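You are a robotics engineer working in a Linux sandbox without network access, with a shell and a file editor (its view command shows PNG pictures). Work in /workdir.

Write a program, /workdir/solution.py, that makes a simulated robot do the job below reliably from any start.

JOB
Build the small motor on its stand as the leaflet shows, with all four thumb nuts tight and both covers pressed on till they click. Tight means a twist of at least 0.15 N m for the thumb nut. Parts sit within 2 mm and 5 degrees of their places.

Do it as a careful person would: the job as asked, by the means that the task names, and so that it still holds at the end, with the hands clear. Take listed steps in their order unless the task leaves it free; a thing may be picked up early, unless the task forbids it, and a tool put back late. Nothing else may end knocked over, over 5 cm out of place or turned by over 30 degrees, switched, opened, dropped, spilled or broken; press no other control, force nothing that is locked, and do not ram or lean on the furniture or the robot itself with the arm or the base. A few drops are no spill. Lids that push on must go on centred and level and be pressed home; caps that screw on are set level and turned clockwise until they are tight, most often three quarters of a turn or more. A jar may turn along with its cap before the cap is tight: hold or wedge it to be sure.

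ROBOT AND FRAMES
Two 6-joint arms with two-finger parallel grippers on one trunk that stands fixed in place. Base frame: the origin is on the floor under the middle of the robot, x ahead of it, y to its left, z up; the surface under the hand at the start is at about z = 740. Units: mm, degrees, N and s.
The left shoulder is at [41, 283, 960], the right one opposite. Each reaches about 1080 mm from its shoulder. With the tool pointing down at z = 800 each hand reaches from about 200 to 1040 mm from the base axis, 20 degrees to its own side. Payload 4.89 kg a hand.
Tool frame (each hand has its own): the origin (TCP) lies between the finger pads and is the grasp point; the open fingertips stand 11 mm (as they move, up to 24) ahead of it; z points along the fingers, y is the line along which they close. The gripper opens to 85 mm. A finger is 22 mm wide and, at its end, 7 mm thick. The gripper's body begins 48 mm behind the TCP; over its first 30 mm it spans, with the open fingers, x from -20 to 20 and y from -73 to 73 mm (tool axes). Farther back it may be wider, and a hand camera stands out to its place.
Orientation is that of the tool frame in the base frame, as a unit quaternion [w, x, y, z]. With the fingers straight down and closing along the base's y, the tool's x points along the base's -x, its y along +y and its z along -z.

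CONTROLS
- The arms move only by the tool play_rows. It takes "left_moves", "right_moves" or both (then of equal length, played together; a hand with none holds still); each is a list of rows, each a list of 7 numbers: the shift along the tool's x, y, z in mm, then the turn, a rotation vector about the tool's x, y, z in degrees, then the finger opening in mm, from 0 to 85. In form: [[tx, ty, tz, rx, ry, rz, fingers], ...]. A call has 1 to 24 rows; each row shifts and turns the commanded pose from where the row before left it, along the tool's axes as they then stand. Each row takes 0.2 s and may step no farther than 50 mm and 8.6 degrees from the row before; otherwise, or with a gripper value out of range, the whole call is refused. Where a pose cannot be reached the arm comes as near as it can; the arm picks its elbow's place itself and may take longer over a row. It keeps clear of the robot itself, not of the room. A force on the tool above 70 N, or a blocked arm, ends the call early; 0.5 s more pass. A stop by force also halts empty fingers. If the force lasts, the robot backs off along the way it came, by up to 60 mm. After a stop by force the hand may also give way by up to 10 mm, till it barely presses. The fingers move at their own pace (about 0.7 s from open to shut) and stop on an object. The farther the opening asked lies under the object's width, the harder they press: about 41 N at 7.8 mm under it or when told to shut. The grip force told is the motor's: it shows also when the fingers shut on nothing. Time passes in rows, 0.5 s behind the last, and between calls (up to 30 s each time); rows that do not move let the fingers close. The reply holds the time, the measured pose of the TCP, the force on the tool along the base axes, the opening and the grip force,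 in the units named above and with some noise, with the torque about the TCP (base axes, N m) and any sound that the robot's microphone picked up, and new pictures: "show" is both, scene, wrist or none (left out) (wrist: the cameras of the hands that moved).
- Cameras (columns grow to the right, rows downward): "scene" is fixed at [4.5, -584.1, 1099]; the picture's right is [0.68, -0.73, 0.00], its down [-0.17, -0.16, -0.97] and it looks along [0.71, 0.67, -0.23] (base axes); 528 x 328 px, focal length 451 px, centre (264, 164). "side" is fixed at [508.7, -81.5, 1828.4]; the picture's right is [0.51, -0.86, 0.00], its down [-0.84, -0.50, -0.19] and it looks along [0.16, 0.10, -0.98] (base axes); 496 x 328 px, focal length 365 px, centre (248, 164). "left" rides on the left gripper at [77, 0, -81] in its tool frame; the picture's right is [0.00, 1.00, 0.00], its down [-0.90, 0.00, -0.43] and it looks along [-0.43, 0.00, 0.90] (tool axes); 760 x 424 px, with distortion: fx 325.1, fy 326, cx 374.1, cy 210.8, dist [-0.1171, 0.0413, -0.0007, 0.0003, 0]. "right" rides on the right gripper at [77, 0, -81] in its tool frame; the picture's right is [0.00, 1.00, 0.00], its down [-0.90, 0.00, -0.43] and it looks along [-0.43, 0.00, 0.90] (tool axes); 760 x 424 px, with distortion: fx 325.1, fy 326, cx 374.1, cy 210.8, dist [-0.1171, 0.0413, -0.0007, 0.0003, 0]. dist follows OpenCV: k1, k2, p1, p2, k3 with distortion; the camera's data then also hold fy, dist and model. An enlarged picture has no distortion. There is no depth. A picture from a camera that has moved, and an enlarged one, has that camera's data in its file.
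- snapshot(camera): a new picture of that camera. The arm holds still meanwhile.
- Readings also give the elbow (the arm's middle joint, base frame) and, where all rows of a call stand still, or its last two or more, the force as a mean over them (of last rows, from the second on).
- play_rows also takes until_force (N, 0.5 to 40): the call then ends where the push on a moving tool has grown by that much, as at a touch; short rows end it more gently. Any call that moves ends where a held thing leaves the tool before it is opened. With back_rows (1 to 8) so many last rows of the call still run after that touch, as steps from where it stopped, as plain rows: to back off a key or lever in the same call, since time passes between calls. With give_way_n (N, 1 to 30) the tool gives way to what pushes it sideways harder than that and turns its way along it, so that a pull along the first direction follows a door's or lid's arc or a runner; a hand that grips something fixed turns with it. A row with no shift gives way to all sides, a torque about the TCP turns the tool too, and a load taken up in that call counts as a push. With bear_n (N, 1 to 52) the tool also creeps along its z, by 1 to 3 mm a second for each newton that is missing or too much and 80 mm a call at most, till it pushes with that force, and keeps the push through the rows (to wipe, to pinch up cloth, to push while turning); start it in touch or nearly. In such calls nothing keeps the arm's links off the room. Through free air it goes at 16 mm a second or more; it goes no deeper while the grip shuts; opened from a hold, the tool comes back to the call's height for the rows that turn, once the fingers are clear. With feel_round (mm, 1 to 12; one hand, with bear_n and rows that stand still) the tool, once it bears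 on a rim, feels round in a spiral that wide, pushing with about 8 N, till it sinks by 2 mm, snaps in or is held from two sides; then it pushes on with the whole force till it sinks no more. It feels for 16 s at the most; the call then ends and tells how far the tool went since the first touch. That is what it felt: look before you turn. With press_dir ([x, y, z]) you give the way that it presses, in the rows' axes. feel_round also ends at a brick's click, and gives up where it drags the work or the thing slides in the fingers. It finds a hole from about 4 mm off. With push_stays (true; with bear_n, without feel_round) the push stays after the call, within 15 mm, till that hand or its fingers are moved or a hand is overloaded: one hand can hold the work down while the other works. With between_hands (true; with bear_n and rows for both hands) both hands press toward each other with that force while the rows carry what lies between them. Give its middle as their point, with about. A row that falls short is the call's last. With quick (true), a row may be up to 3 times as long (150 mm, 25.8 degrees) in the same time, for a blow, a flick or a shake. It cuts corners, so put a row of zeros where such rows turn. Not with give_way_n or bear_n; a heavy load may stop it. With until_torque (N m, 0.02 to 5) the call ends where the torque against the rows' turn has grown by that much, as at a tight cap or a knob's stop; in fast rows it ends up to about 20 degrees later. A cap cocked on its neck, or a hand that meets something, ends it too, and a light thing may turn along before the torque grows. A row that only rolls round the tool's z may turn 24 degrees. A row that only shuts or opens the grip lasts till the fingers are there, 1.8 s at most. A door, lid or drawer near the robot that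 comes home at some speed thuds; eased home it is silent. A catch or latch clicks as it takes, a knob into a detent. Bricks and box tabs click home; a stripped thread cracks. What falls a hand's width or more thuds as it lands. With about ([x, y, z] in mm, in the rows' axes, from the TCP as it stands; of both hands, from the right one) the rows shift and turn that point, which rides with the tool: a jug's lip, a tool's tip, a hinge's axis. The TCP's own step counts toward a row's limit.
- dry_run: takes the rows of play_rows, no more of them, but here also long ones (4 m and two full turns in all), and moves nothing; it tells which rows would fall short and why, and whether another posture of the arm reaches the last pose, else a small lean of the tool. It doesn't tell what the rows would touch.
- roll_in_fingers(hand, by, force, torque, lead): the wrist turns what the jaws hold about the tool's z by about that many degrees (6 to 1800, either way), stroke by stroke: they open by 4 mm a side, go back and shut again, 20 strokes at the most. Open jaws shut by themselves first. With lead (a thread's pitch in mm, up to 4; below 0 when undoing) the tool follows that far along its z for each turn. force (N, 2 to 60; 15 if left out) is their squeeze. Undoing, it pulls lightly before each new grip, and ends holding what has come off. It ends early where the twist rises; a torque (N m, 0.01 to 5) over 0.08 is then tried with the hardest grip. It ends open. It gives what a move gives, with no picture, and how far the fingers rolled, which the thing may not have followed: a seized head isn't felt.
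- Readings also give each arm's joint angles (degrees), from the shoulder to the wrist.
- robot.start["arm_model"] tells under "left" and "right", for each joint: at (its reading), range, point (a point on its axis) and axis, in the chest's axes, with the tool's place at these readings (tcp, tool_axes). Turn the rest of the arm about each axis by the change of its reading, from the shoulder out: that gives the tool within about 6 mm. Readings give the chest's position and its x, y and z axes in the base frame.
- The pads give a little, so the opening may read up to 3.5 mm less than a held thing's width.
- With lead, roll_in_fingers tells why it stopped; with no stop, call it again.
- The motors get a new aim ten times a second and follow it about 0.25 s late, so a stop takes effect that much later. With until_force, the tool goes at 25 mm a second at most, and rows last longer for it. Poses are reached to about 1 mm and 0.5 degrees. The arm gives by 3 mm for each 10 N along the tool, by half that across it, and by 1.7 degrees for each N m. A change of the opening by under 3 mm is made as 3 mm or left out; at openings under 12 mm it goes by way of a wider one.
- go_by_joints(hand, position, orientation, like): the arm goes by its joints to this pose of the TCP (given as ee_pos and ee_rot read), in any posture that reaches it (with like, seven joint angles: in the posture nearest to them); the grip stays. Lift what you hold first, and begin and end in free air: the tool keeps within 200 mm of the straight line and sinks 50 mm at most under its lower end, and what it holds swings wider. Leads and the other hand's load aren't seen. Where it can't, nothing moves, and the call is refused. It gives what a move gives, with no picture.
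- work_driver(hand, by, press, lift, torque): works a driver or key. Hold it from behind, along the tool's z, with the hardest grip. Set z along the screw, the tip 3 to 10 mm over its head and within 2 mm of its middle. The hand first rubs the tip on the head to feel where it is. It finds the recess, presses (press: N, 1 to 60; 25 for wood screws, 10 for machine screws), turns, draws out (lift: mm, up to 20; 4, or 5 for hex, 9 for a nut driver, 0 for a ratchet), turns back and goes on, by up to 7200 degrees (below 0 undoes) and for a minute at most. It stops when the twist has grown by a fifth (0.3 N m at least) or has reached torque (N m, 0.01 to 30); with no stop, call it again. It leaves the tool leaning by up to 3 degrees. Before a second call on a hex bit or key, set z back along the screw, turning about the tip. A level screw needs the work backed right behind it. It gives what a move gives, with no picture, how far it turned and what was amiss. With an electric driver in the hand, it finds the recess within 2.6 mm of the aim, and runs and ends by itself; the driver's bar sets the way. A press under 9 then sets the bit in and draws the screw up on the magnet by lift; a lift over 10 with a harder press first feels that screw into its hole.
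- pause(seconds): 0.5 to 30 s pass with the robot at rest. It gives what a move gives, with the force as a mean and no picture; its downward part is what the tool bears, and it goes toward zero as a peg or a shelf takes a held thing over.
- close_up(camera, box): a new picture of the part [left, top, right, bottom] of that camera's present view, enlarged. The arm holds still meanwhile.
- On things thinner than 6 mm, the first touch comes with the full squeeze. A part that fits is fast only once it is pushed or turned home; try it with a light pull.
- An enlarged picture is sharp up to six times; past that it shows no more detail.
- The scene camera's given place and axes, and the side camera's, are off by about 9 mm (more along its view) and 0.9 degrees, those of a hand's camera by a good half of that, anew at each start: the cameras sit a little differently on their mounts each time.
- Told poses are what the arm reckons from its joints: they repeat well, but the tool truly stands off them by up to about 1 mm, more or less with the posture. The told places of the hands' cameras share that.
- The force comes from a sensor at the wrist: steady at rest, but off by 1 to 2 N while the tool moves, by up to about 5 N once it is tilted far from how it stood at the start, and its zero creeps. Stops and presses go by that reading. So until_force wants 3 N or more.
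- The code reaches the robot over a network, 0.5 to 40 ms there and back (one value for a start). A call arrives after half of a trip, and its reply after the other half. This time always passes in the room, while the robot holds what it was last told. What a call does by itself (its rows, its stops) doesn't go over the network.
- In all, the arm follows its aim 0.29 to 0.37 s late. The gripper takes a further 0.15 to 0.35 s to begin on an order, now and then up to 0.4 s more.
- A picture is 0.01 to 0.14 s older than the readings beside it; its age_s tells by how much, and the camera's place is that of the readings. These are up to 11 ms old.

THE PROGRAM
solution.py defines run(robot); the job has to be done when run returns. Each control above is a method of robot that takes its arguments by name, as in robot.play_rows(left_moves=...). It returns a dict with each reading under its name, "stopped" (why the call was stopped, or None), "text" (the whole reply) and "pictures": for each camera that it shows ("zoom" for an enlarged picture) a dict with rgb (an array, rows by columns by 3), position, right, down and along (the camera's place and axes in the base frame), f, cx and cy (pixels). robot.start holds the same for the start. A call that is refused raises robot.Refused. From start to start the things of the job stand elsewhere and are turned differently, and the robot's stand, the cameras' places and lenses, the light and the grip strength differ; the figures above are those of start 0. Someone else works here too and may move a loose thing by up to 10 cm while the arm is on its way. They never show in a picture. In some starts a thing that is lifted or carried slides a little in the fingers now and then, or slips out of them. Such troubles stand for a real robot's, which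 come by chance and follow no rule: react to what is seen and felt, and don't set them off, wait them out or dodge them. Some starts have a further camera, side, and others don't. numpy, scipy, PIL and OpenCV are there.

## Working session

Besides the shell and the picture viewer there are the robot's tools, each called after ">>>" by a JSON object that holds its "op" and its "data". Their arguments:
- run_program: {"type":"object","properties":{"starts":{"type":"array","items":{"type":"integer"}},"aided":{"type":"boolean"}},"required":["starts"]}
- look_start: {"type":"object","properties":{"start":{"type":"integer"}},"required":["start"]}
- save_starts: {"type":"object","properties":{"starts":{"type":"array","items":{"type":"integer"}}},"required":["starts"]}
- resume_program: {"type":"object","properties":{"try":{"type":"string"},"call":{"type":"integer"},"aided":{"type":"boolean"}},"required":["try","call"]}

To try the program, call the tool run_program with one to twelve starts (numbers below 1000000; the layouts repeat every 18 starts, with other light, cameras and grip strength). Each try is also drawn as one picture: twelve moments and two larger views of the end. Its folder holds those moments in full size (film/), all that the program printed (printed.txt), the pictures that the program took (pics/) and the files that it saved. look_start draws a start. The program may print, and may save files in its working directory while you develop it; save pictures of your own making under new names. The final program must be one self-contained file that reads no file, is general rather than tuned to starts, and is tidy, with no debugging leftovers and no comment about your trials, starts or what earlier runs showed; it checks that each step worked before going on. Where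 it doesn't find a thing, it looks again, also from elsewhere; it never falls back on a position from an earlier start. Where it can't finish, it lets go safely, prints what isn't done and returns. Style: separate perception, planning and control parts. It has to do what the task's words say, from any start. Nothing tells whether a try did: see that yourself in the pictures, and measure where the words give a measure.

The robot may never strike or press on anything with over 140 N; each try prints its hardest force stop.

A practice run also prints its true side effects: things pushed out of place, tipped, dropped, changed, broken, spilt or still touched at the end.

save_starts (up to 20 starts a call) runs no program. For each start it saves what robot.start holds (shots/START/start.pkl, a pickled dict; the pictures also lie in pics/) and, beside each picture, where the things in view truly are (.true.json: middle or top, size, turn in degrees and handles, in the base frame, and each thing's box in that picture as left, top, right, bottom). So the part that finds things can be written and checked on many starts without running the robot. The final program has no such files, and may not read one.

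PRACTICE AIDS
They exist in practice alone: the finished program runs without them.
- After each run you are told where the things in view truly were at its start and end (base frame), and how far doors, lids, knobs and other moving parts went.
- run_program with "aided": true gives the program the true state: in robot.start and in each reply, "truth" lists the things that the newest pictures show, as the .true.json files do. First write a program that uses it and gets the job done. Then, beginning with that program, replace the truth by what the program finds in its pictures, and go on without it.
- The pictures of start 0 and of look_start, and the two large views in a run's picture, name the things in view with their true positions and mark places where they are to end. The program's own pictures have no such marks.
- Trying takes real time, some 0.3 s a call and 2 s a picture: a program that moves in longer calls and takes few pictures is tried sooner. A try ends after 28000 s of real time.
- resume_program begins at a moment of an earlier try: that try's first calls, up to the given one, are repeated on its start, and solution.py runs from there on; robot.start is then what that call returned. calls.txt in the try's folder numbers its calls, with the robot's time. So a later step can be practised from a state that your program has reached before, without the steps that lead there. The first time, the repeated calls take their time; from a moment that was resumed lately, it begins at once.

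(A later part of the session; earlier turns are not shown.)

```bash
cd /workdir; cat dev/src/60_job.py
```

```text
# =================================================================================================
# The job
# =================================================================================================

class Bench:
    """What is known of the things on the bench."""

    def __init__(self):
        self.stand = self.leaflet = self.post = None
        self.loose = []
        self.fitted = []  # the seats that have their parts

    def motor(self, stand, without=None):
        return [(STAND, stand)] + [(seat.kind.shape, seat.pose(stand)) for seat in self.fitted if seat is not without]

    def fixtures(self, without=None):
        things = self.motor(self.stand, without)
        if self.leaflet:
            things += [(LEAFLET_SHEET, self.leaflet @ LEAFLET_FRONT), (LEAFLET_FLOOR, self.leaflet)]
        return things + ([(POST.shape, self.post)] if self.post else [])

    def obstacles(self, without=None):
        return self.fixtures(without) + [(part.kind.shape, part.pose) for part in self.loose if part is not without]

    def wanted(self, kind):
        return kind.count - sum(seat.kind is kind for seat in self.fitted)

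    def likeliest(self, kind):
        """The loose parts of a kind, no more of them than there can be."""
        return sorted((part for part in self.loose if part.kind is kind), key=lambda p: -p.score)[:self.wanted(kind)]

    def missing(self):
        return [kind for kind in KINDS if len(self.likeliest(kind)) < self.wanted(kind)]

    def update(self, view):
        """Takes in what a wide picture shows."""
        view = among(view, self.fixtures())
        colours = colour_map(view)
        self.loose = [part for part in self.loose if not has_gone(view, colours, part)]
        for seen in detect(view, [kind for kind in KINDS if self.wanted(kind)] + [POST] * (self.post is None)):
            known = [p for p in self.loose if np.linalg.norm((p.pose.p - seen.pose.p)[:2]) < 6 + p.kind.radius / 2]
            if seen.kind is POST:
                self.post = seen.pose
            elif known and known[0].kind is seen.kind:
                known[0].pose, known[0].score = seen.pose, max(seen.score, known[0].score)
            elif not known or seen.score > known[0].score:
                self.loose = [p for p in self.loose if p not in known] + [seen]


LOOKOUTS = [(-30, 140, 35), (-30, -140, -35), (-30, -420, 35), (-30, 420, -35), (-220, -150, 0), (-220, 150, 0),
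            (130, -280, -35), (130, 280, 35), (-220, -440, -35), (-220, 440, 35), (130, -520, 0), (130, 520, 0),
            (-20, 200, -80), (-20, -200, 80), (-100, 0, 0)]  # x and y from the stand, and the hand's yaw
NUDGES = [(0, 0), (0, 0), (0.8, 0), (-0.8, 0), (0, 0.8), (0, -0.8)]  # aims tried in turn for a part that catches
NUT_SEATS = [seat for seat in SEATS if seat.kind is NUT]
NUT_TRAVEL = 4.75  # from the start of its thread to where a nut bears
ROUNDS = [(0.12, 12.5), (0.25, 5.0)]  # the nuts are tightened crosswise: N m, and degrees a row


class Builder:
    def __init__(self, robot):
        self.arms = {side: Arm(robot, side) for side in SIDES}
        self.arm = self.arms["left"]  # the one at work
        self.bench = Bench()

    # ---- getting about

    def park(self, arm):
        home = Pose((560, 640 * SIDES[arm.side], 1000), hand_down())
        if np.linalg.norm(arm.tool.p - home.p) > 30:
            arm.rise()
            arm.move(home, rest=0)

    def travel(self, side, target, opening=None):
        """Sets an empty hand to work at a pose at a safe height, with the other one out of the way."""
        for other in self.arms.values():
            if other.side != side:
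                self.park(other)
        self.arm = self.arms[side]
        self.arm.rise()
        self.arm.opening = self.arm.opening if opening is None else opening
        self.arm.move(target)
        return self.arm

    def hover(self, side, tool, opening):
        return self.travel(side, tool.raised(max(HOVER_Z - tool.p[2], 15)), opening)

    def look_from(self, side, spot, height, yaw=0.0):
        """Brings a hand as near to this place as it may go."""
        place, shoulder = vec(*spot[:2], height), vec(60, 420 * SIDES[side], height)
        for back, lean in itertools.product(range(0, 600, 20), (0.0, 8.0)):
            tool = Pose(place + back * unit(shoulder - place), hand_down(yaw, lean))
            if reaches(side, tool, 10) and clearance(side, tool, 85, self.bench.fixtures()) > 20:
                return self.travel(side, tool, 85.0)
        raise Trouble("there is no place to look from")

    def sides(self):
        """The hand at work first."""
        return sorted(SIDES, key=lambda side: side != self.arm.side)

    # ---- getting to know the bench

    def find_stand(self):
        bench, found = self.bench, [find_stand(arm.view(arm.lens)) for arm in self.arms.values()]
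        for spot in [(720, 100), (800, -50), (800, 250), (600, 100)]:
            if max(score for score, _ in found) < 0.85:
                arm = self.travel("left", Pose((*spot, 1060), hand_down(0, 8)))
                found.append(find_stand(arm.snapshot()))
        score, bench.stand = max(found, key=lambda f: f[0])
        note("stand", score, bench.stand)
        if score < 0.7:
            raise Stuck("the stand isn't to be seen")

    def calibrate(self, arm):
        """Finds how the camera truly sits on the hand, from its own pads and the stand; and so the stand."""
        pads, views, guess = [], [], self.bench.stand
        for opening in (85.0, 12.0):
            if abs(arm.width - opening) > 1:
                arm.set_opening(opening, rest=2)
            view = arm.close_up((190, 205, 570, 417))
            view.screens = []
            pads.append((view, pad_shape(arm.width)))
        arm.mount = fit_mount(pads)
        for yaw in (30 * SIDES[arm.side], -30 * SIDES[arm.side]):
            self.look_from(arm.side, guess.p + (10, 0, 0), 950, yaw)
            if not views:
                guess = locate_stand(arm.look_at(guess.apply(MOTOR_BOUNDS), 40), guess)
            views.append(arm.look_at(guess.apply(MOTOR_BOUNDS), 8))
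        arm.mount, arm.stand, support = fit_mount_and_stand(pads, views, arm.mount, guess)
        note("joint", arm.side, arm.mount, support, arm.stand)
        return support

    def get_ready(self):
        """Finds the stand, the cameras' true places, the leaflet and the loose parts."""
        bench, views = self.bench, []
        self.find_stand()
        for side, dy in (("right", -270), ("left", 290)):
            own = [self.look_from(side, bench.stand.p + (dx, dy, 0), 1060).overview() for dx in (-130, 70)]
            if not any(self.calibrate(self.arm) > 0.6 for _ in range(3)):
                raise Stuck("the stand isn't seen clearly")
            for view in own:
                view.pose = view.told @ self.arm.mount
            bench.stand, views = self.arm.stand, views + own
        views.append(self.look_from("left", bench.stand.p + (70, 0, 0), 1060).overview())
        score, bench.leaflet = find_leaflet(self.arm.snapshot(), bench.stand)
        note("leaflet", score, bench.stand.local(bench.leaflet.p), bench.leaflet.yaw)
        views.append(self.look_from("left", bench.stand.p + (-130, 0, 0), 1060).overview())
        for view in reversed(views):
            bench.update(view)
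        self.search([(bench.stand.p + (x, y, 0), yaw) for x, y, yaw in LOOKOUTS[:8]])
        note("post", bench.post, "parts", [(p.kind, p.pose.p[:2].round(), p.score) for p in bench.loose])

    def look_round(self, spot, yaw=0.0):
        aside = spot[1] - self.bench.stand.p[1]
        side = self.arm.side if abs(aside) < 160 else "left" if aside > 0 else "right"
        self.bench.update(self.look_from(side, spot, 1030, yaw).overview())
        note("looked", spot[:2], "missing", self.bench.missing(), "near", [(p.kind, p.pose.p[:2].round(), p.score) for p in self.bench.loose if np.linalg.norm((p.pose.p - spot)[:2]) < 150])

    def search(self, lookouts):
        """Looks from one place after another till every part is accounted for."""
        for spot, yaw in lookouts:
            if self.bench.missing():
                self.look_round(spot, yaw)

    def search_near(self, spot, count):
        lookouts = [(self.bench.stand.p + (x, y, 0), yaw) for x, y, yaw in LOOKOUTS]
        self.search(sorted(lookouts, key=lambda lookout: np.linalg.norm((lookout[0] - spot)[:2]))[:count])

    # ---- close looks

    def see_motor(self, otherwise):
        """The stand's frame as the front end shield now lies in it, seen from where the hand is."""
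        arm = self.arm
        view = arm.look_at(arm.stand.apply(MOTOR_BOUNDS), 8)
        if arm.load:
            view = among(view, [(arm.load.kind.shape, view.tool @ arm.load.grip.held)])
        fit = fit_motor(view, self.bench.fitted, arm.stand, (1, 1, 0.5, 0, 0, 0.3))
        note(" motor", fit.values, fit.support, fit.count)
        return fit.pose if fit.count > 100 and fit.support > 0.5 else otherwise

    def see_load(self, thorough=False):
        """Finds the held part's pose in the fingers anew; returns whether it has slid or swung there."""
        arm, load = self.arm, self.arm.load
        view = arm.look_at(hull(load.kind, arm.tool @ load.gripped), 10)
        spread = (0.5, 0.3, 0.3, 0.3, 0.3, 1.0 * bool(load.kind.period))
        fit = fit_in_hand(view, load.kind, load.gripped, load.grip.pivot, spread)
        note(" load", fit.values, fit.support, fit.count)
        load.grip.held = fit.pose
        if thorough or fit.support < 0.8 * load.support or np.linalg.norm(fit.values[:3]) > 0.8:
            wide = search_in_hand(view, load.kind, load.gripped, load.grip.pivot)
            note(" load, wide", load.gripped.inverse() @ wide.pose, wide.support, wide.count)
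            if wide.support > fit.support + 0.08:
                load.grip.held, load.gripped, load.support = wide.pose, wide.pose, wide.support
                return True
        return False

    def see_seated(self, seat):
        """How far above its place a part stands on the motor; None if it isn't seen there."""
        stand = self.see_motor(self.arm.stand)
        place = seat.pose(stand)
        view = among(self.arm.look_at(hull(seat.kind, place), 12), self.bench.motor(stand, without=seat))
        fit = fit_seated(view, seat.kind, place, seat.entry)
        note(" seated", fit.pose.p - place.p, fit.values[5], fit.support, fit.count)
        return fit.pose.p[2] - place.p[2] if fit.support > 0.3 else None

    # ---- taking a part and putting it down

    def choose(self, seat):
        """The plan for the handiest part, and whether it only brings that part nearer."""
        bench = self.bench
        if not bench.likeliest(seat.kind):
            self.search_near(self.arm.tool.p, len(LOOKOUTS))
        parts = bench.likeliest(seat.kind)
        plans = [plan_fitting(part, seat, bench.stand, bench.obstacles(part)) for part in parts]
        best = min(filter(None, plans), key=lambda plan: plan.cost, default=None)
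        for part in parts if best is None or best.cost > 45 else ():
            relay = plan_relay(part, seat, bench.stand, bench.obstacles(part))
            if relay and (best is None or relay.cost < best.cost):
                return relay, True
        if not parts:
            raise Stuck(f"the {seat.kind.name} isn't to be found")
        if best is None:
            bench.loose.remove(parts[0])
            self.look_round(parts[0].pose.p)
            raise Trouble("no hand can take it")
        return best, False

    def pick(self, plan):
        grip, kind, bench = plan.grip, plan.part.kind, self.bench
        note("plan", kind, grip.side, "lean", grip.lean, "width", grip.width, grip.tool(plan.source), grip.tool(plan.goal), plan.cost)
        arm = self.hover(grip.side, grip.tool(plan.source).raised(grip.depth + 6), grip.opening)
        bench.loose.remove(plan.part)
        pose = Pose((*plan.source.p[:2], arm.stand.p[2] - STAND_HEIGHT), plan.source.R)
        for margin, reach, least in ((30, 5.0, 0.4), (12, 2.0, 0.3)):
            fit = fit_on_bench([among(arm.look_at(hull(kind, pose), margin), bench.obstacles())], kind, pose, reach)
            note(" on bench", fit.pose, fit.support, fit.count)
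            if fit.support < least:
                raise Trouble("it isn't where it was")
            pose, over = fit.pose, grip.tool(fit.pose).raised(grip.depth + 6)
            if arm.above(over) > 3:
                arm.descend(over, max(75 - kind.height, 20))
        if grip.opening - grip.width < 6:
            arm.settle(over)
        arm.move(grip.tool(pose), step=5, rest=0, until_force=6)
        arm.set_opening(0)
        note(" shut", arm.width, arm.force, arm.tool.p - grip.tool(pose).p)
        if abs(arm.width - grip.width) > 3.5:
            arm.set_opening(grip.opening)
            raise Trouble("the fingers missed it")
        held = arm.tool.inverse() @ pose
        held.p[1] = 0
        view = arm.look_at(hull(kind, arm.tool @ held), 10)
        fit = fit_in_hand(view, kind, held, grip.pivot, (1, 0.3, 0.4, 0, 0, 1.5 * bool(kind.period)))
        note(" gripped", fit.values, fit.support, fit.count)
        grip.held = fit.pose
        arm.load = Load(kind, grip, pose, fit.pose, fit.support)

    def carry(self, goal):
        """Lifts the load over all that stands about and brings it above the goal."""
        arm, grip = self.arm, self.arm.load.grip
        arm.move(*[grip.tool(lifted(pose)) for pose in (arm.tool @ grip.held, goal)], step=30)
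        return self.see_load()

    def let_go(self):
        self.arm.set_opening(self.arm.width + 8)
        self.arm.rise()

    def set_down(self, goal):
        """Stands the load on the bench."""
        arm, load = self.arm, self.arm.load
        goal = Pose((*goal.p[:2], arm.stand.p[2] - STAND_HEIGHT), goal.R)
        self.carry(goal)
        tool = load.grip.tool(goal)
        arm.descend(tool.raised(6), 70)
        arm.lower(12, 1.5, 4)
        note(" set down", arm.tool.p - tool.p)
        if arm.above(tool) > 4:
            raise Trouble("something was in the way")
        self.bench.loose.append(Part(load.kind, upright((*goal.p[:2], TABLE_Z), goal.yaw), 1.0))
        self.let_go()

    def put_away(self):
        """Frees the hand: the rotor goes back into its rest, any other part to a free place on the bench."""
        arm, load, bench = self.arm, self.arm.load, self.bench
        spots = [] if load.kind is ROTOR else free_spots(load.kind, arm.tool.p, bench.stand, bench.obstacles())
        for spot in spots + [load.source]:
            stance = best_stance(load.grip, spot, ANY_YAW, bench.obstacles(), load.grip.opening)
            if arm.load and (stance or spot is load.source):
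                with contextlib.suppress(Trouble):
                    self.set_down(stance[1] if stance else spot)

    # ---- fitting a part

    def put_in(self, seat, yaw):
        """Brings the load to its seat and feels it home."""
        arm, grip, stand = self.arm, self.arm.load.grip, self.arm.stand
        slid = self.carry(seat.pose(stand, yaw))
        for attempt, nudge in enumerate(NUDGES):
            if slid and stance_cost(grip, seat.pose(self.bench.stand, yaw).raised(seat.rest), self.bench.obstacles(),
                                    min(grip.width + 8, 85), least=0.5) is None:
                raise Trouble("it has slid in the fingers")
            if attempt == 0:
                stand = self.see_motor(stand)
            arm.descend(grip.tool(seat.pose(stand, yaw)).raised(seat.entry + 10), 25)
            slid = self.see_load(thorough=attempt > 0)
            stand = self.see_motor(stand)
            tool = grip.tool(seat.pose(stand, yaw)).shifted((*nudge, 0))
            checkpoint(self, "over " + seat.kind.name)
            arm.move(tool.raised(seat.entry + 2.5), step=6, rest=0, until_force=6)
            arm.settle(tool.raised(seat.entry + 2.5))
            note(" above", arm.tool.p - tool.p, arm.force)
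            if arm.slide_home(tool, seat, feel_round=seat.firm and attempt > 0):
                return
            arm.shift(UP * (seat.entry + 10 - arm.above(tool)), 8)
        raise Trouble("it doesn't go home")

    def place(self, seat):
        while True:
            plan, relay = self.choose(seat)
            self.pick(plan)
            if not relay:
                break
            self.set_down(plan.goal)
        self.put_in(seat, plan.goal.yaw - seat.pose(self.bench.stand).yaw)
        self.bench.fitted.append(seat)
        self.let_go()
        self.see_seated(seat)

    def press_on(self, seat, limit):
        """Presses on a part's top with shut fingers; returns how far above its place it went."""
        bench = self.bench
        plan = plan_press(seat.pose(bench.stand).raised(seat.kind.height), self.sides(), bench.obstacles(seat))
        if plan is None:
            raise Trouble("no hand can press on it")
        grip, top = plan
        arm = self.hover(grip.side, grip.tool(top).raised(8), 0.0)
        tool = grip.tool(top.shifted(self.see_motor(arm.stand).p - bench.stand.p))
        arm.descend(tool.raised(seat.rest + 6), 15)
        height = arm.press(limit).p[2] - tool.p[2]
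        note(" pressed to", height)
        arm.rise()
        return height

    def press_lid(self):
        """One finger presses the lid on while the other holds the loose end shield down."""
        plan = plan_lid_press(self.bench.stand, self.sides())
        if plan is None:
            raise Trouble("no hand can press on it")
        side, yaw, lean = plan
        stand = self.arms[side].stand
        tool = lid_press_pose(stand, yaw, lean)
        arm = self.hover(side, tool, 85.0)
        note(" shield", fit_motor(arm.look_at(stand.apply(MOTOR_BOUNDS), 8), self.bench.fitted, stand, (3, 1, 2, 1, 4, 1)))
        arm.descend(tool.raised(10), 15)
        note(" pressed to", arm.press(66, stand.apply(0.66 * LID_POINT + 0.34 * RIM_POINT)).p - tool.p)
        arm.rise()
        note(" shield", fit_motor(arm.look_at(stand.apply(MOTOR_BOUNDS), 8), self.bench.fitted, stand, (3, 1, 2, 1, 4, 1)))

    def snap_on(self, seat):
        snaps = sum(arm.snaps for arm in self.arms.values())
        self.press_lid() if seat.kind is LID else self.press_on(seat, 55)
        height = self.see_seated(seat)
        if sum(arm.snaps for arm in self.arms.values()) == snaps and (height is None or height > 0.8):
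            raise Trouble("it didn't click")

    def over_nut(self, seat):
        """Brings open fingers round a nut, at the beginning of their swing."""
        bench = self.bench
        stroke = plan_stroke(seat.pose(bench.stand).p, self.sides(), bench.obstacles(seat))
        if stroke is None:
            raise Trouble("no hand can turn it")
        note(" stroke", stroke.grip.side, stroke.grip.lean, stroke.first, stroke.last)
        grip, stand = stroke.grip, self.arms[stroke.grip.side].stand
        arm = self.hover(grip.side, grip.tool(upright(seat.pose(stand).p, stroke.first)).raised(12), grip.width + 9)
        place = seat.pose(self.see_motor(stand))
        tool = grip.tool(upright(place.p, stroke.first))
        arm.descend(tool, 14)
        arm.settle(tool, 0.3, 8)
        return stroke, place

    def run_down(self, seat):
        """Turns a nut down till it nearly bears; one that bore alone would tip the end shield."""
        (stroke, place), gap = self.over_nut(seat), NUT_TRAVEL
        for _ in range(3):
            bears = self.arm.screw(stroke, 360 * (gap - 0.5) / PITCH, 24.0, 0.12)
            seen = nut_gap(self.arm.look_at(hull(NUT, place.raised(1)), 8), place)
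            if bears or seen is None or seen < 1.0:
                break
            gap = min(seen, NUT_TRAVEL)
        self.arm.rise()
        if seen is not None and seen > 1.8:
            raise Trouble("it doesn't run down its thread")

    def tighten(self, seat, twist, step):
        stroke, place = self.over_nut(seat)
        tight = self.arm.screw(stroke, 1000.0, step, twist)
        nut_gap(self.arm.look_at(hull(NUT, place), 8), place)
        self.arm.rise()
        if not tight:
            raise Trouble("it doesn't get tight")

    def secure(self, seat):
        """Does what a part needs once it lies in its place."""
        if seat.kind in (LID, COVER):
            self.snap_on(seat)
        elif seat.kind is NUT:
            self.run_down(seat)
        elif seat.kind is BEARING and not seat.firm and self.press_on(seat, 15) > 2:
            raise Trouble("it sticks")

    # ---- the whole job

    def recover(self):
        """After a trouble: frees the hand and looks at how things now stand."""
        arm, spot = self.arm, self.arm.tool.p
        if arm.load:
            self.put_away()
        else:
            arm.rise()
            self.look_round(spot)
            self.search_near(spot, 4)

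    def persist(self, tries, step, seat, *details):
        """Does a step, and again after a trouble."""
        for left in reversed(range(tries)):
            try:
                if self.arm.load:
                    raise Trouble("the hand isn't free")
                return step(seat, *details)
            except Trouble as trouble:
                note("TROUBLE", seat.kind, trouble)
                checkpoint(self, "trouble")
                with contextlib.suppress(Trouble):
                    self.recover()
                if not left:
                    raise Stuck(f"{seat.kind.name}: {trouble}") from trouble

    def fit(self, seat):
        self.persist(7, self.place, seat)
        self.persist(3, self.secure, seat)
        if seat is NUT_SEATS[-1]:
            checkpoint(self, "nuts down")
            for (twist, step), nut in itertools.product(ROUNDS, NUT_SEATS):
                self.persist(2, self.tighten, nut, twist, step)
        checkpoint(self, "done " + seat.kind.name)

    def build(self):
        self.get_ready()
        checkpoint(self, "ready")
        for seat in SEATS:
            self.fit(seat)


def run(robot):
    builder = Builder(robot)
    try:
        builder.build()
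        print("The motor is built.")
    except (Stuck, Trouble, robot.Refused) as trouble:
        left = [seat.kind.name for seat in SEATS if seat not in builder.bench.fitted]
        print(f"Stopped: {trouble}. Not fitted: {', '.join(left) or 'none'}.")
    for arm in builder.arms.values():
        with contextlib.suppress(Trouble, robot.Refused):
            builder.park(arm)
```

```bash
cd /workdir; cat dev/src/10_geometry.py dev/src/20_models.py
```

```text
"""Builds the small motor on its stand, step by step as its leaflet shows.

Perception fits edge models of the parts to pictures of the hand cameras, planning picks the arm
and the grip for each part, and control moves the arms and feels each part home.
Units: mm, degrees, N, in the robot's base frame unless said otherwise.
"""
import contextlib
import copy
import functools
import itertools
from dataclasses import dataclass

import cv2
import numpy as np
from scipy import ndimage
from scipy.spatial.transform import Rotation

# =================================================================================================
# Geometry
# =================================================================================================

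UP = np.array([0.0, 0.0, 1.0])
TABLE_Z = 740.0


def vec(*values):
    return np.array(values, float)


def turn(x=0.0, y=0.0, z=0.0):
    """The rotation matrix of a rotation vector given in degrees."""
    return cv2.Rodrigues(np.radians(vec(x, y, z)))[0]


def turn_vector(R):
    return np.degrees(Rotation.from_matrix(R).as_rotvec())


def wrap(angle, period=360.0):
    return (angle + period / 2) % period - period / 2


def unit(v):
    return v / np.maximum(np.linalg.norm(v, axis=-1, keepdims=True), 1e-9)


class Pose:
    """A frame: its origin p and its axes, the columns of R."""

    def __init__(self, p=(0, 0, 0), R=None):
        self.p = np.array(p, float)
        self.R = np.eye(3) if R is None else R

    def __matmul__(self, other):
        return Pose(self.apply(other.p), self.R @ other.R)

    def apply(self, points):
        return np.asarray(points, float) @ self.R.T + self.p

    def local(self, points):
        return (np.asarray(points, float) - self.p) @ self.R

    def inverse(self):
        return Pose(-self.p @ self.R, self.R.T)

    def shifted(self, shift):
        return Pose(self.p + shift, self.R)

    def raised(self, height):
        return self.shifted(UP * height)

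    def nudged(self, step):
        """Shifted by step[:3] and turned by step[3:] about its origin, along the parent's axes."""
        return Pose(self.p + step[:3], turn(*step[3:6]) @ self.R)

    @property
    def yaw(self):
        return float(np.degrees(np.arctan2(self.R[1, 0], self.R[0, 0])))

    @property
    def tilt(self):
        return float(np.degrees(np.arccos(np.clip(self.R[2, 2], -1, 1))))


def upright(p, yaw=0.0):
    return Pose(p, turn(z=yaw))


def hand_down(yaw=0.0, lean=0.0):
    """Tool axes with the fingers down, the camera looking toward yaw and the tips leant that way."""
    return turn(z=yaw) @ turn(y=180.0 - lean)


def hand_yaw(R):
    return float(np.degrees(np.arctan2(-R[0, 1], R[1, 1])))


def fingertip(opening):
    """How far the fingertips stand ahead of the TCP; the linkage swings them out as they shut."""
    return np.sqrt(57.5 ** 2 - (opening / 2 - 5.5) ** 2) - 33.0


# =================================================================================================
# Shapes: solids that know their own edges and what they hide
# =================================================================================================

def ring(radius, z, at=(0, 0), arc=(0, 360)):
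    """Points and tangents along a level circle."""
    count = int(np.clip(radius * 5, 28, 110) * (arc[1] - arc[0]) / 360) + 1
    a = np.radians(arc[0] + (arc[1] - arc[0]) * (np.arange(count) + 0.5) / count)
    c, s = np.cos(a), np.sin(a)
    return np.column_stack([at[0] + radius * c, at[1] + radius * s, z + 0 * a, -s, c, 0 * a])


def line(a, b, spacing=1.5):
    """Points and tangents along a straight edge."""
    a, b = vec(*a), vec(*b)
    count = max(3, int(np.linalg.norm(b - a) / spacing))
    t = (np.arange(count)[:, None] + 0.5) / count
    return np.hstack([a + t * (b - a), np.tile(unit(b - a), (count, 1))])


def frame(half_x, half_y, z, at=(0, 0), corner=0.0, spacing=1.5):
    """Points and tangents round a level rectangle, with rounded corners if they are large."""
    x, y, edges = half_x - corner, half_y - corner, []
    for s in (-1, 1):
        edges.append(line((at[0] - x, at[1] + s * half_y, z), (at[0] + x, at[1] + s * half_y, z), spacing))
        edges.append(line((at[0] + s * half_x, at[1] - y, z), (at[0] + s * half_x, at[1] + y, z), spacing))
    if corner > 3:
        for k, (sx, sy) in enumerate([(1, 1), (-1, 1), (-1, -1), (1, -1)]):
            edges.append(ring(corner, z, (at[0] + sx * x, at[1] + sy * y), (90 * k, 90 * k + 90)))
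    return np.vstack(edges)


def prism_distance(across, z, low, high):
    """Signed distance to an upright prism, given the signed distance to its section."""
    along = np.maximum(low - z, z - high)
    return np.hypot(np.maximum(across, 0), np.maximum(along, 0)) + np.minimum(np.maximum(across, along), 0)


@dataclass
class Tube:
    """An upright cylinder, perhaps bored; with outline, its two sides count as edges."""
    radius: float
    low: float
    high: float
    bore: float = 0.0
    at: tuple = (0.0, 0.0)
    outline: bool = False

    def distance(self, p):
        r = np.hypot(p[..., 0] - self.at[0], p[..., 1] - self.at[1])
        across = np.maximum(r - self.radius, self.bore - r) if self.bore else r - self.radius
        return prism_distance(across, p[..., 2], self.low, self.high)

    def hull(self):
        return np.vstack([ring(self.radius, z, self.at)[::2, :3] for z in (self.low, self.high)])

    def sides(self, eye):
        d = eye[:2] - self.at
        if not self.outline or np.hypot(*d) < self.radius + 8:
            return []
        toward, half = np.arctan2(d[1], d[0]), np.arccos(self.radius / np.hypot(*d))
        feet = [self.at + self.radius * vec(np.cos(a), np.sin(a)) for a in (toward - half, toward + half)]
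        spacing = max(0.6, (self.high - self.low) / 24)
        return [line((*f, self.low + 0.8), (*f, self.high - 0.8), spacing) for f in feet]


@dataclass
class Block:
    """An upright box, its upright edges rounded by corner."""
    half_x: float
    half_y: float
    low: float
    high: float
    at: tuple = (0.0, 0.0)
    corner: float = 0.0

    def distance(self, p):
        dx = np.abs(p[..., 0] - self.at[0]) - self.half_x + self.corner
        dy = np.abs(p[..., 1] - self.at[1]) - self.half_y + self.corner
        across = np.hypot(np.maximum(dx, 0), np.maximum(dy, 0)) + np.minimum(np.maximum(dx, dy), 0)
        return prism_distance(across - self.corner, p[..., 2], self.low, self.high)

    def hull(self):
        return np.array(list(itertools.product((self.at[0] - self.half_x, self.at[0] + self.half_x),
                                               (self.at[1] - self.half_y, self.at[1] + self.half_y),
                                               (self.low, self.high))), float)

    def sides(self, eye):
        return []


class Shape:
    """Edges to look for in a picture, and the solids that may hide them or stand in the way."""

    def __init__(self, edges=(), solids=()):
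        self.edges, self.solids = list(edges), list(solids)

    def samples(self, eye):
        return np.vstack(self.edges + [e for solid in self.solids for e in solid.sides(eye)])

    def distance(self, points):
        return np.min([solid.distance(points) for solid in self.solids], axis=0)

# =================================================================================================
# Models of the parts, the fixtures and the hand. A part's origin is the middle of its foot.
# =================================================================================================

MAT, BLACK, GREY, GOLD, RED, BLUE, GREEN, UNKNOWN = range(8)


def annulus(inner, outer, z):
    """Points spread over a level ring or disc."""
    return np.vstack([ring(r, z)[::3, :3] for r in np.linspace(inner, outer, 3)])


def panel(half_x, half_y, z, at=(0, 0)):
    """Points spread over a level rectangle."""
    return np.array([(at[0] + x, at[1] + y, z) for x in np.linspace(-half_x, half_x, 7)
                     for y in np.linspace(-half_y, half_y, 7)])


def wall(radius, low, high):
    """Points spread over the side of a cylinder."""
    return np.vstack([ring(radius, z)[::3, :3] for z in np.linspace(low, high, 3)])


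def surround(half_x, half_y=None):
    """Points on the bench round a part."""
    return (ring(half_x, 0)[::2] if half_y is None else frame(half_x, half_y, 0, spacing=5))[:, :3]


def box_shape(half_x, half_y, height, more=()):
    posts = [line((x, y, 1), (x, y, height - 1)) for x in (-half_x + 0.15, half_x - 0.15)
             for y in (-half_y + 0.15, half_y - 0.15)]
    rims = [frame(half_x - 0.1, half_y - 0.1, z, corner=0.8, spacing=0.8) for z in (0.2, height - 0.2)]
    return Shape(rims + posts + list(more), [Block(half_x, half_y, 0, height)])


@dataclass(eq=False)
class Kind:
    """A kind of part: how it looks and how it is held."""
    name: str
    count: int
    shape: Shape
    height: float
    radius: float  # of the circle that holds its footprint
    patches: list  # (points, colours, least share of the points that show one of the colours)
    widths: tuple  # between the pads, for a grip along its x and along its y; one value if round
    depth: float  # how far below its top the fingertips go where there is room
    period: float = 0.0  # the turn after which its outline repeats; 0 if round


RODS = [(35.0, 35.0), (35.0, -35.0), (-35.0, -35.0), (-35.0, 35.0)]
SCREWS = [(x, y) for x in (-6, 0, 6) for y in (-4, 4)]

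BLOCK = Kind("terminal block", 1, box_shape(10, 9, 24, [ring(2, 24.6, at)[::2] for at in SCREWS]), 24.8, 13.5,
             [(frame(8.7, 7.7, 24)[:, :3], (GREEN,), 0.45),
              (np.array([(*at, 24.6) for at in SCREWS]), (GREY, MAT), 0.3), (surround(15, 14), (MAT,), 0.5)],
             (20.0, 18.0), 17.0, 180.0)
CAPACITOR = Kind("capacitor", 1, box_shape(13, 9, 26), 26.0, 16.0,
                 [(panel(11, 7, 26), (GOLD,), 0.9), (frame(13.2, 9.2, 22, spacing=3)[:, :3], (GOLD,), 0.0),
                  (surround(18, 14), (MAT,), 0.5)], (26.0, 18.0), 17.0, 180.0)
LID = Kind("terminal box lid", 1, box_shape(29.6, 14.3, 26), 26.0, 33.0,
           [(panel(27, 12, 26), (GREY,), 0.9), (surround(35, 20), (MAT,), 0.6)], (59.2, 28.6), 16.0, 180.0)
BEARING = Kind("bearing", 2,
               Shape([ring(13.25, 9.6), ring(8.5, 9.6), ring(6.75, 10), ring(15.3, 10), ring(16, 9.2),
                      ring(16, 0.7)], [Tube(16, 0, 9.6, 6.1)]), 10.0, 16.0,
               [(annulus(10, 12, 10), (RED,), 0.6), (annulus(1, 4, 10), (BLACK, MAT, GREY), 0.6),
                (surround(22), (MAT,), 0.5)], (32.0,), 8.0)
STATOR = Kind("stator", 1,
              Shape([ring(37, 62.7), ring(39.7, 63), ring(20.4, 46)],
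                    [Tube(41, 0, 60, 37.2), Tube(39.8, 0, 62.8, 37.2), Tube(37, 0, 46, 20.5), Tube(33, 46, 57, 24)]),
              64.0, 42.0,
              [(ring(38, 62.8)[:, :3], (BLUE,), 0.4), (annulus(26, 30, 58), (RED, GOLD, GREY, BLACK), 0.7),
               (surround(50), (MAT,), 0.5)], (82.5,), 24.0)
ROTOR = Kind("rotor", 1,
             Shape([ring(3.9, 132), ring(5, 130.8), ring(5.9, 114.4), ring(8.5, 94.2), ring(16.5, 82.1),
                    ring(20, 76), ring(19.9, 45)],
                   [Tube(5, 114, 131, outline=True), Tube(6, 94, 114, outline=True),
                    Tube(8.6, 82, 94, outline=True), Tube(16.5, 38, 82), Tube(20, 45, 76, outline=True),
                    Tube(6, 0, 38, outline=True)]), 132.0, 20.0,
             [(annulus(10.5, 15.5, 82.3), (GREY,), 0.7), (wall(20.3, 50, 72), (BLACK, GREY, MAT), 0.0),
              (ring(24, 77)[::2, :3], (MAT,), 0.5), (annulus(1, 3, 132), (GREY, BLACK), 0.5)], (10.0,), 15.0)
SHIELD = Kind("rear end shield", 1,
              Shape([frame(44, 44, 11, corner=8, spacing=2), frame(44, 44, 3, corner=8, spacing=3),
                     ring(6.8, 21.6), ring(19.9, 23), ring(20.6, 22)] + [ring(2.7, 11, at) for at in RODS],
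                    [Block(44, 44, 3, 11, corner=8), Tube(20.6, 11, 22.5, 6.9)]), 23.0, 59.0,
              [(frame(39, 39, 11, corner=14, spacing=4)[:, :3], (GREY,), 0.85), (annulus(10, 18, 23), (GREY,), 0.8),
               (annulus(0.5, 3, 22), (BLACK, MAT), 0.3), (surround(51, 51), (MAT,), 0.6)], (41.0, 41.0), 10.0, 90.0)
SLEEVE = Kind("spacer sleeve", 4,
              Shape([ring(6.1, 12), ring(6.45, 11.5), ring(2.85, 11.2), ring(6.45, 0.4)],
                    [Tube(6.45, 0, 11.7, 2.9, outline=True)]), 12.0, 6.5,
              [(annulus(1, 4.5, 12), (BLACK,), 0.8), (wall(6.6, 4, 9), (BLACK,), 0.0),
               (surround(11.5), (MAT,), 0.7)], (12.9,), 9.0)
NUT = Kind("thumb nut", 4,
           Shape([ring(2.85, 9.1), ring(3.55, 10), ring(10.2, 10), ring(10.7, 9.3), ring(10.7, 0.5)],
                 [Tube(10.7, 0, 9.6, 2.9, outline=True)]), 10.0, 11.0,
           [(annulus(5, 9, 10), (GOLD,), 0.8), (surround(15.5), (MAT,), 0.7)], (21.4,), 8.0)
WHEEL = Kind("encoder wheel", 1,
             Shape([ring(5.05, 13.4), ring(8.4, 14), ring(9, 13.3), ring(16.9, 1.5), ring(9, 1.5)],
                   [Tube(9, 1.5, 13.6, 5.1, outline=True), Tube(17, 0, 1.5, 5.1)]), 14.0, 17.0,
             [(annulus(6.3, 7.7, 14), (GOLD,), 0.6), (annulus(11, 15.5, 1.5), (GREY, BLACK), 0.6),
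              (surround(22), (MAT,), 0.5)], (18.0,), 10.0)
COVER = Kind("encoder cover", 1,
             Shape([ring(21.9, 36.3), ring(23.45, 34.8), ring(23.45, 0.6)], [Tube(23.45, 0.5, 35, outline=True)]),
             36.0, 23.5,
             [(annulus(4, 20, 36), (BLACK, GREY), 0.85), (wall(23.7, 6, 30), (BLACK,), 0.0),
              (surround(30), (MAT,), 0.6)],
             (46.9,), 19.0)
KINDS = [STATOR, SHIELD, ROTOR, COVER, LID, CAPACITOR, BEARING, WHEEL, BLOCK, NUT, SLEEVE]

# The stand's origin is the middle of the front end shield's upper face; the terminal box lies toward -x.
STAND_HEIGHT = 44.4
BOX_X = -72.1
ROD_TOP = 96.0
ROD_SOLIDS = [Tube(2.5, 0, ROD_TOP - 1.5, at=at, outline=True) for at in RODS]
STAND = Shape([frame(44, 44, 0, corner=8, spacing=2), ring(7.1, 0), ring(17.05, 7.5), ring(19.9, 7.4),
               ring(35.4, 2.5)] + [ring(1.6, ROD_TOP - 0.2, at) for at in RODS],
              [Block(44, 44, -8, 0, corner=8), Tube(20, 0, 7.4, 16.5), Block(12, 27.4, 0, 8.7, (BOX_X, 0)),
               Block(15, 30, -8, 0, (BOX_X, 0)), Block(51, 51, -STAND_HEIGHT, -3),
               Block(97, 71, -STAND_HEIGHT, -33, (-30, 0))] + ROD_SOLIDS)
ROD_TIP = Shape([ring(1.6, 12.0 - 0.2)], [Tube(1.6, 0, 11.5)])  # in the frame of a nut that is home
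PITCH = 0.8
MOTOR_BOUNDS = Block(48, 48, -5, ROD_TOP).hull()
STAND_PATCHES = [(annulus(22, 40, 0), (GREY,), 0.8), (panel(7, 22, 8, (BOX_X, 0)), (BLACK,), 0.6),
                 (np.vstack([panel(1, 8, -3, (47.5 * s, 38 * t)) for s in (-1, 1) for t in (-1, 1)]
                            + [panel(8, 1, -3, (38 * s, 47.5 * t)) for s in (-1, 1) for t in (-1, 1)]),
                  (RED, GOLD), 0.4)]

POST = Kind("rotor rest", 1,
            Shape([ring(6, 43.3), ring(16, 43.3), frame(30, 30, 3)], [Tube(16, 0, 43, 6), Block(30, 30, 0, 3)]),
            43.3, 43.0,
            [(annulus(8.5, 14, 43.3), (GREY,), 0.8), (frame(25, 25, 3, spacing=4)[:, :3], (GREY,), 0.8),
             (annulus(0.5, 3, 43.3), (BLACK, MAT), 0.3), (surround(36, 36), (MAT,), 0.5)], (32.0,), 0.0, 90.0)

# The leaflet is a tent; its origin is the middle of the foot of its front, which leans back along +x.
LEAFLET_FRONT = Pose(R=turn(y=30.0))
LEAFLET_SHEET = Shape([], [Block(3, 217, -5, 312, (3, 0))])
LEAFLET_FLOOR = Shape([], [Block(150, 217, 0, 8, (160, 0))])
LEAFLET_PATCHES = [
    (LEAFLET_FRONT.apply([(0, y, 4) for y in range(-205, 206, 10)]), (GREY,), 0.6),
    (LEAFLET_FRONT.apply([(0, y, z) for y in (-208, 208) for z in range(10, 120, 8)]), (GREY,), 0.6),
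    (LEAFLET_FRONT.apply([(0, y, z) for y in range(-200, 201, 25) for z in (20, 45, 70)]), (GREY,), 0.5),
    (np.array([(-7.0, y, 0) for y in range(-225, 226, 10)]), (MAT,), 0.6),
    (np.array([(x, y, 0.0) for x in (0, 4, 8, 12) for y in (-230, -224, 224, 230)]), (MAT,), 0.0)]

CAMERA_MOUNT = Pose((77.0, 0.0, -81.0), turn(y=-25.5) @ turn(z=90.0))  # in the tool frame, as told


def hand_solids(opening):
    """The gripper's pads, finger links, body and camera, in the tool frame."""
    half, tip, solids = opening / 2, fingertip(opening), []
    for s in (-1, 1):
        solids += [Block(11, 3.75, tip - 37.5, tip, (0, s * (half + 3.75))),
                   Block(8, 4, tip - 38, tip - 7, (0, s * (half + 11))),
                   Block(14, 15, tip - 58, tip - 37, (0, s * (half + 17)))]
    reach = max(half + 32, 62)
    return solids + [Block(20, max(half + 14, 22), -70, tip - 39), Block(14, reach, -100, tip - 52),
                     Block(20, 43, -100, -66), Tube(39, -150, -92), Block(14, 20, -115, -80, (-40, 0)),
                     Block(17, 16, -108, -73, (79, 0)), Block(18, 12, -118, -92, (50, 0))]


def pad_shape(opening):
    """The bright side faces of the two pads, as the hand's own camera sees them."""
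    half, tip, edges = opening / 2, fingertip(opening), []
    for s in (-1, 1):
        edges += [line((11, s * (half + y), tip - 34), (11, s * (half + y), tip - 6), 1.0) for y in (1.55, 6.8)]
        edges += [line((11, s * (half + 2), tip - z), (11, s * (half + 6.4), tip - z), 0.4) for z in (2.25, 36.3)]
    return Shape(edges, [Block(1, 1, -1, 0)])
```

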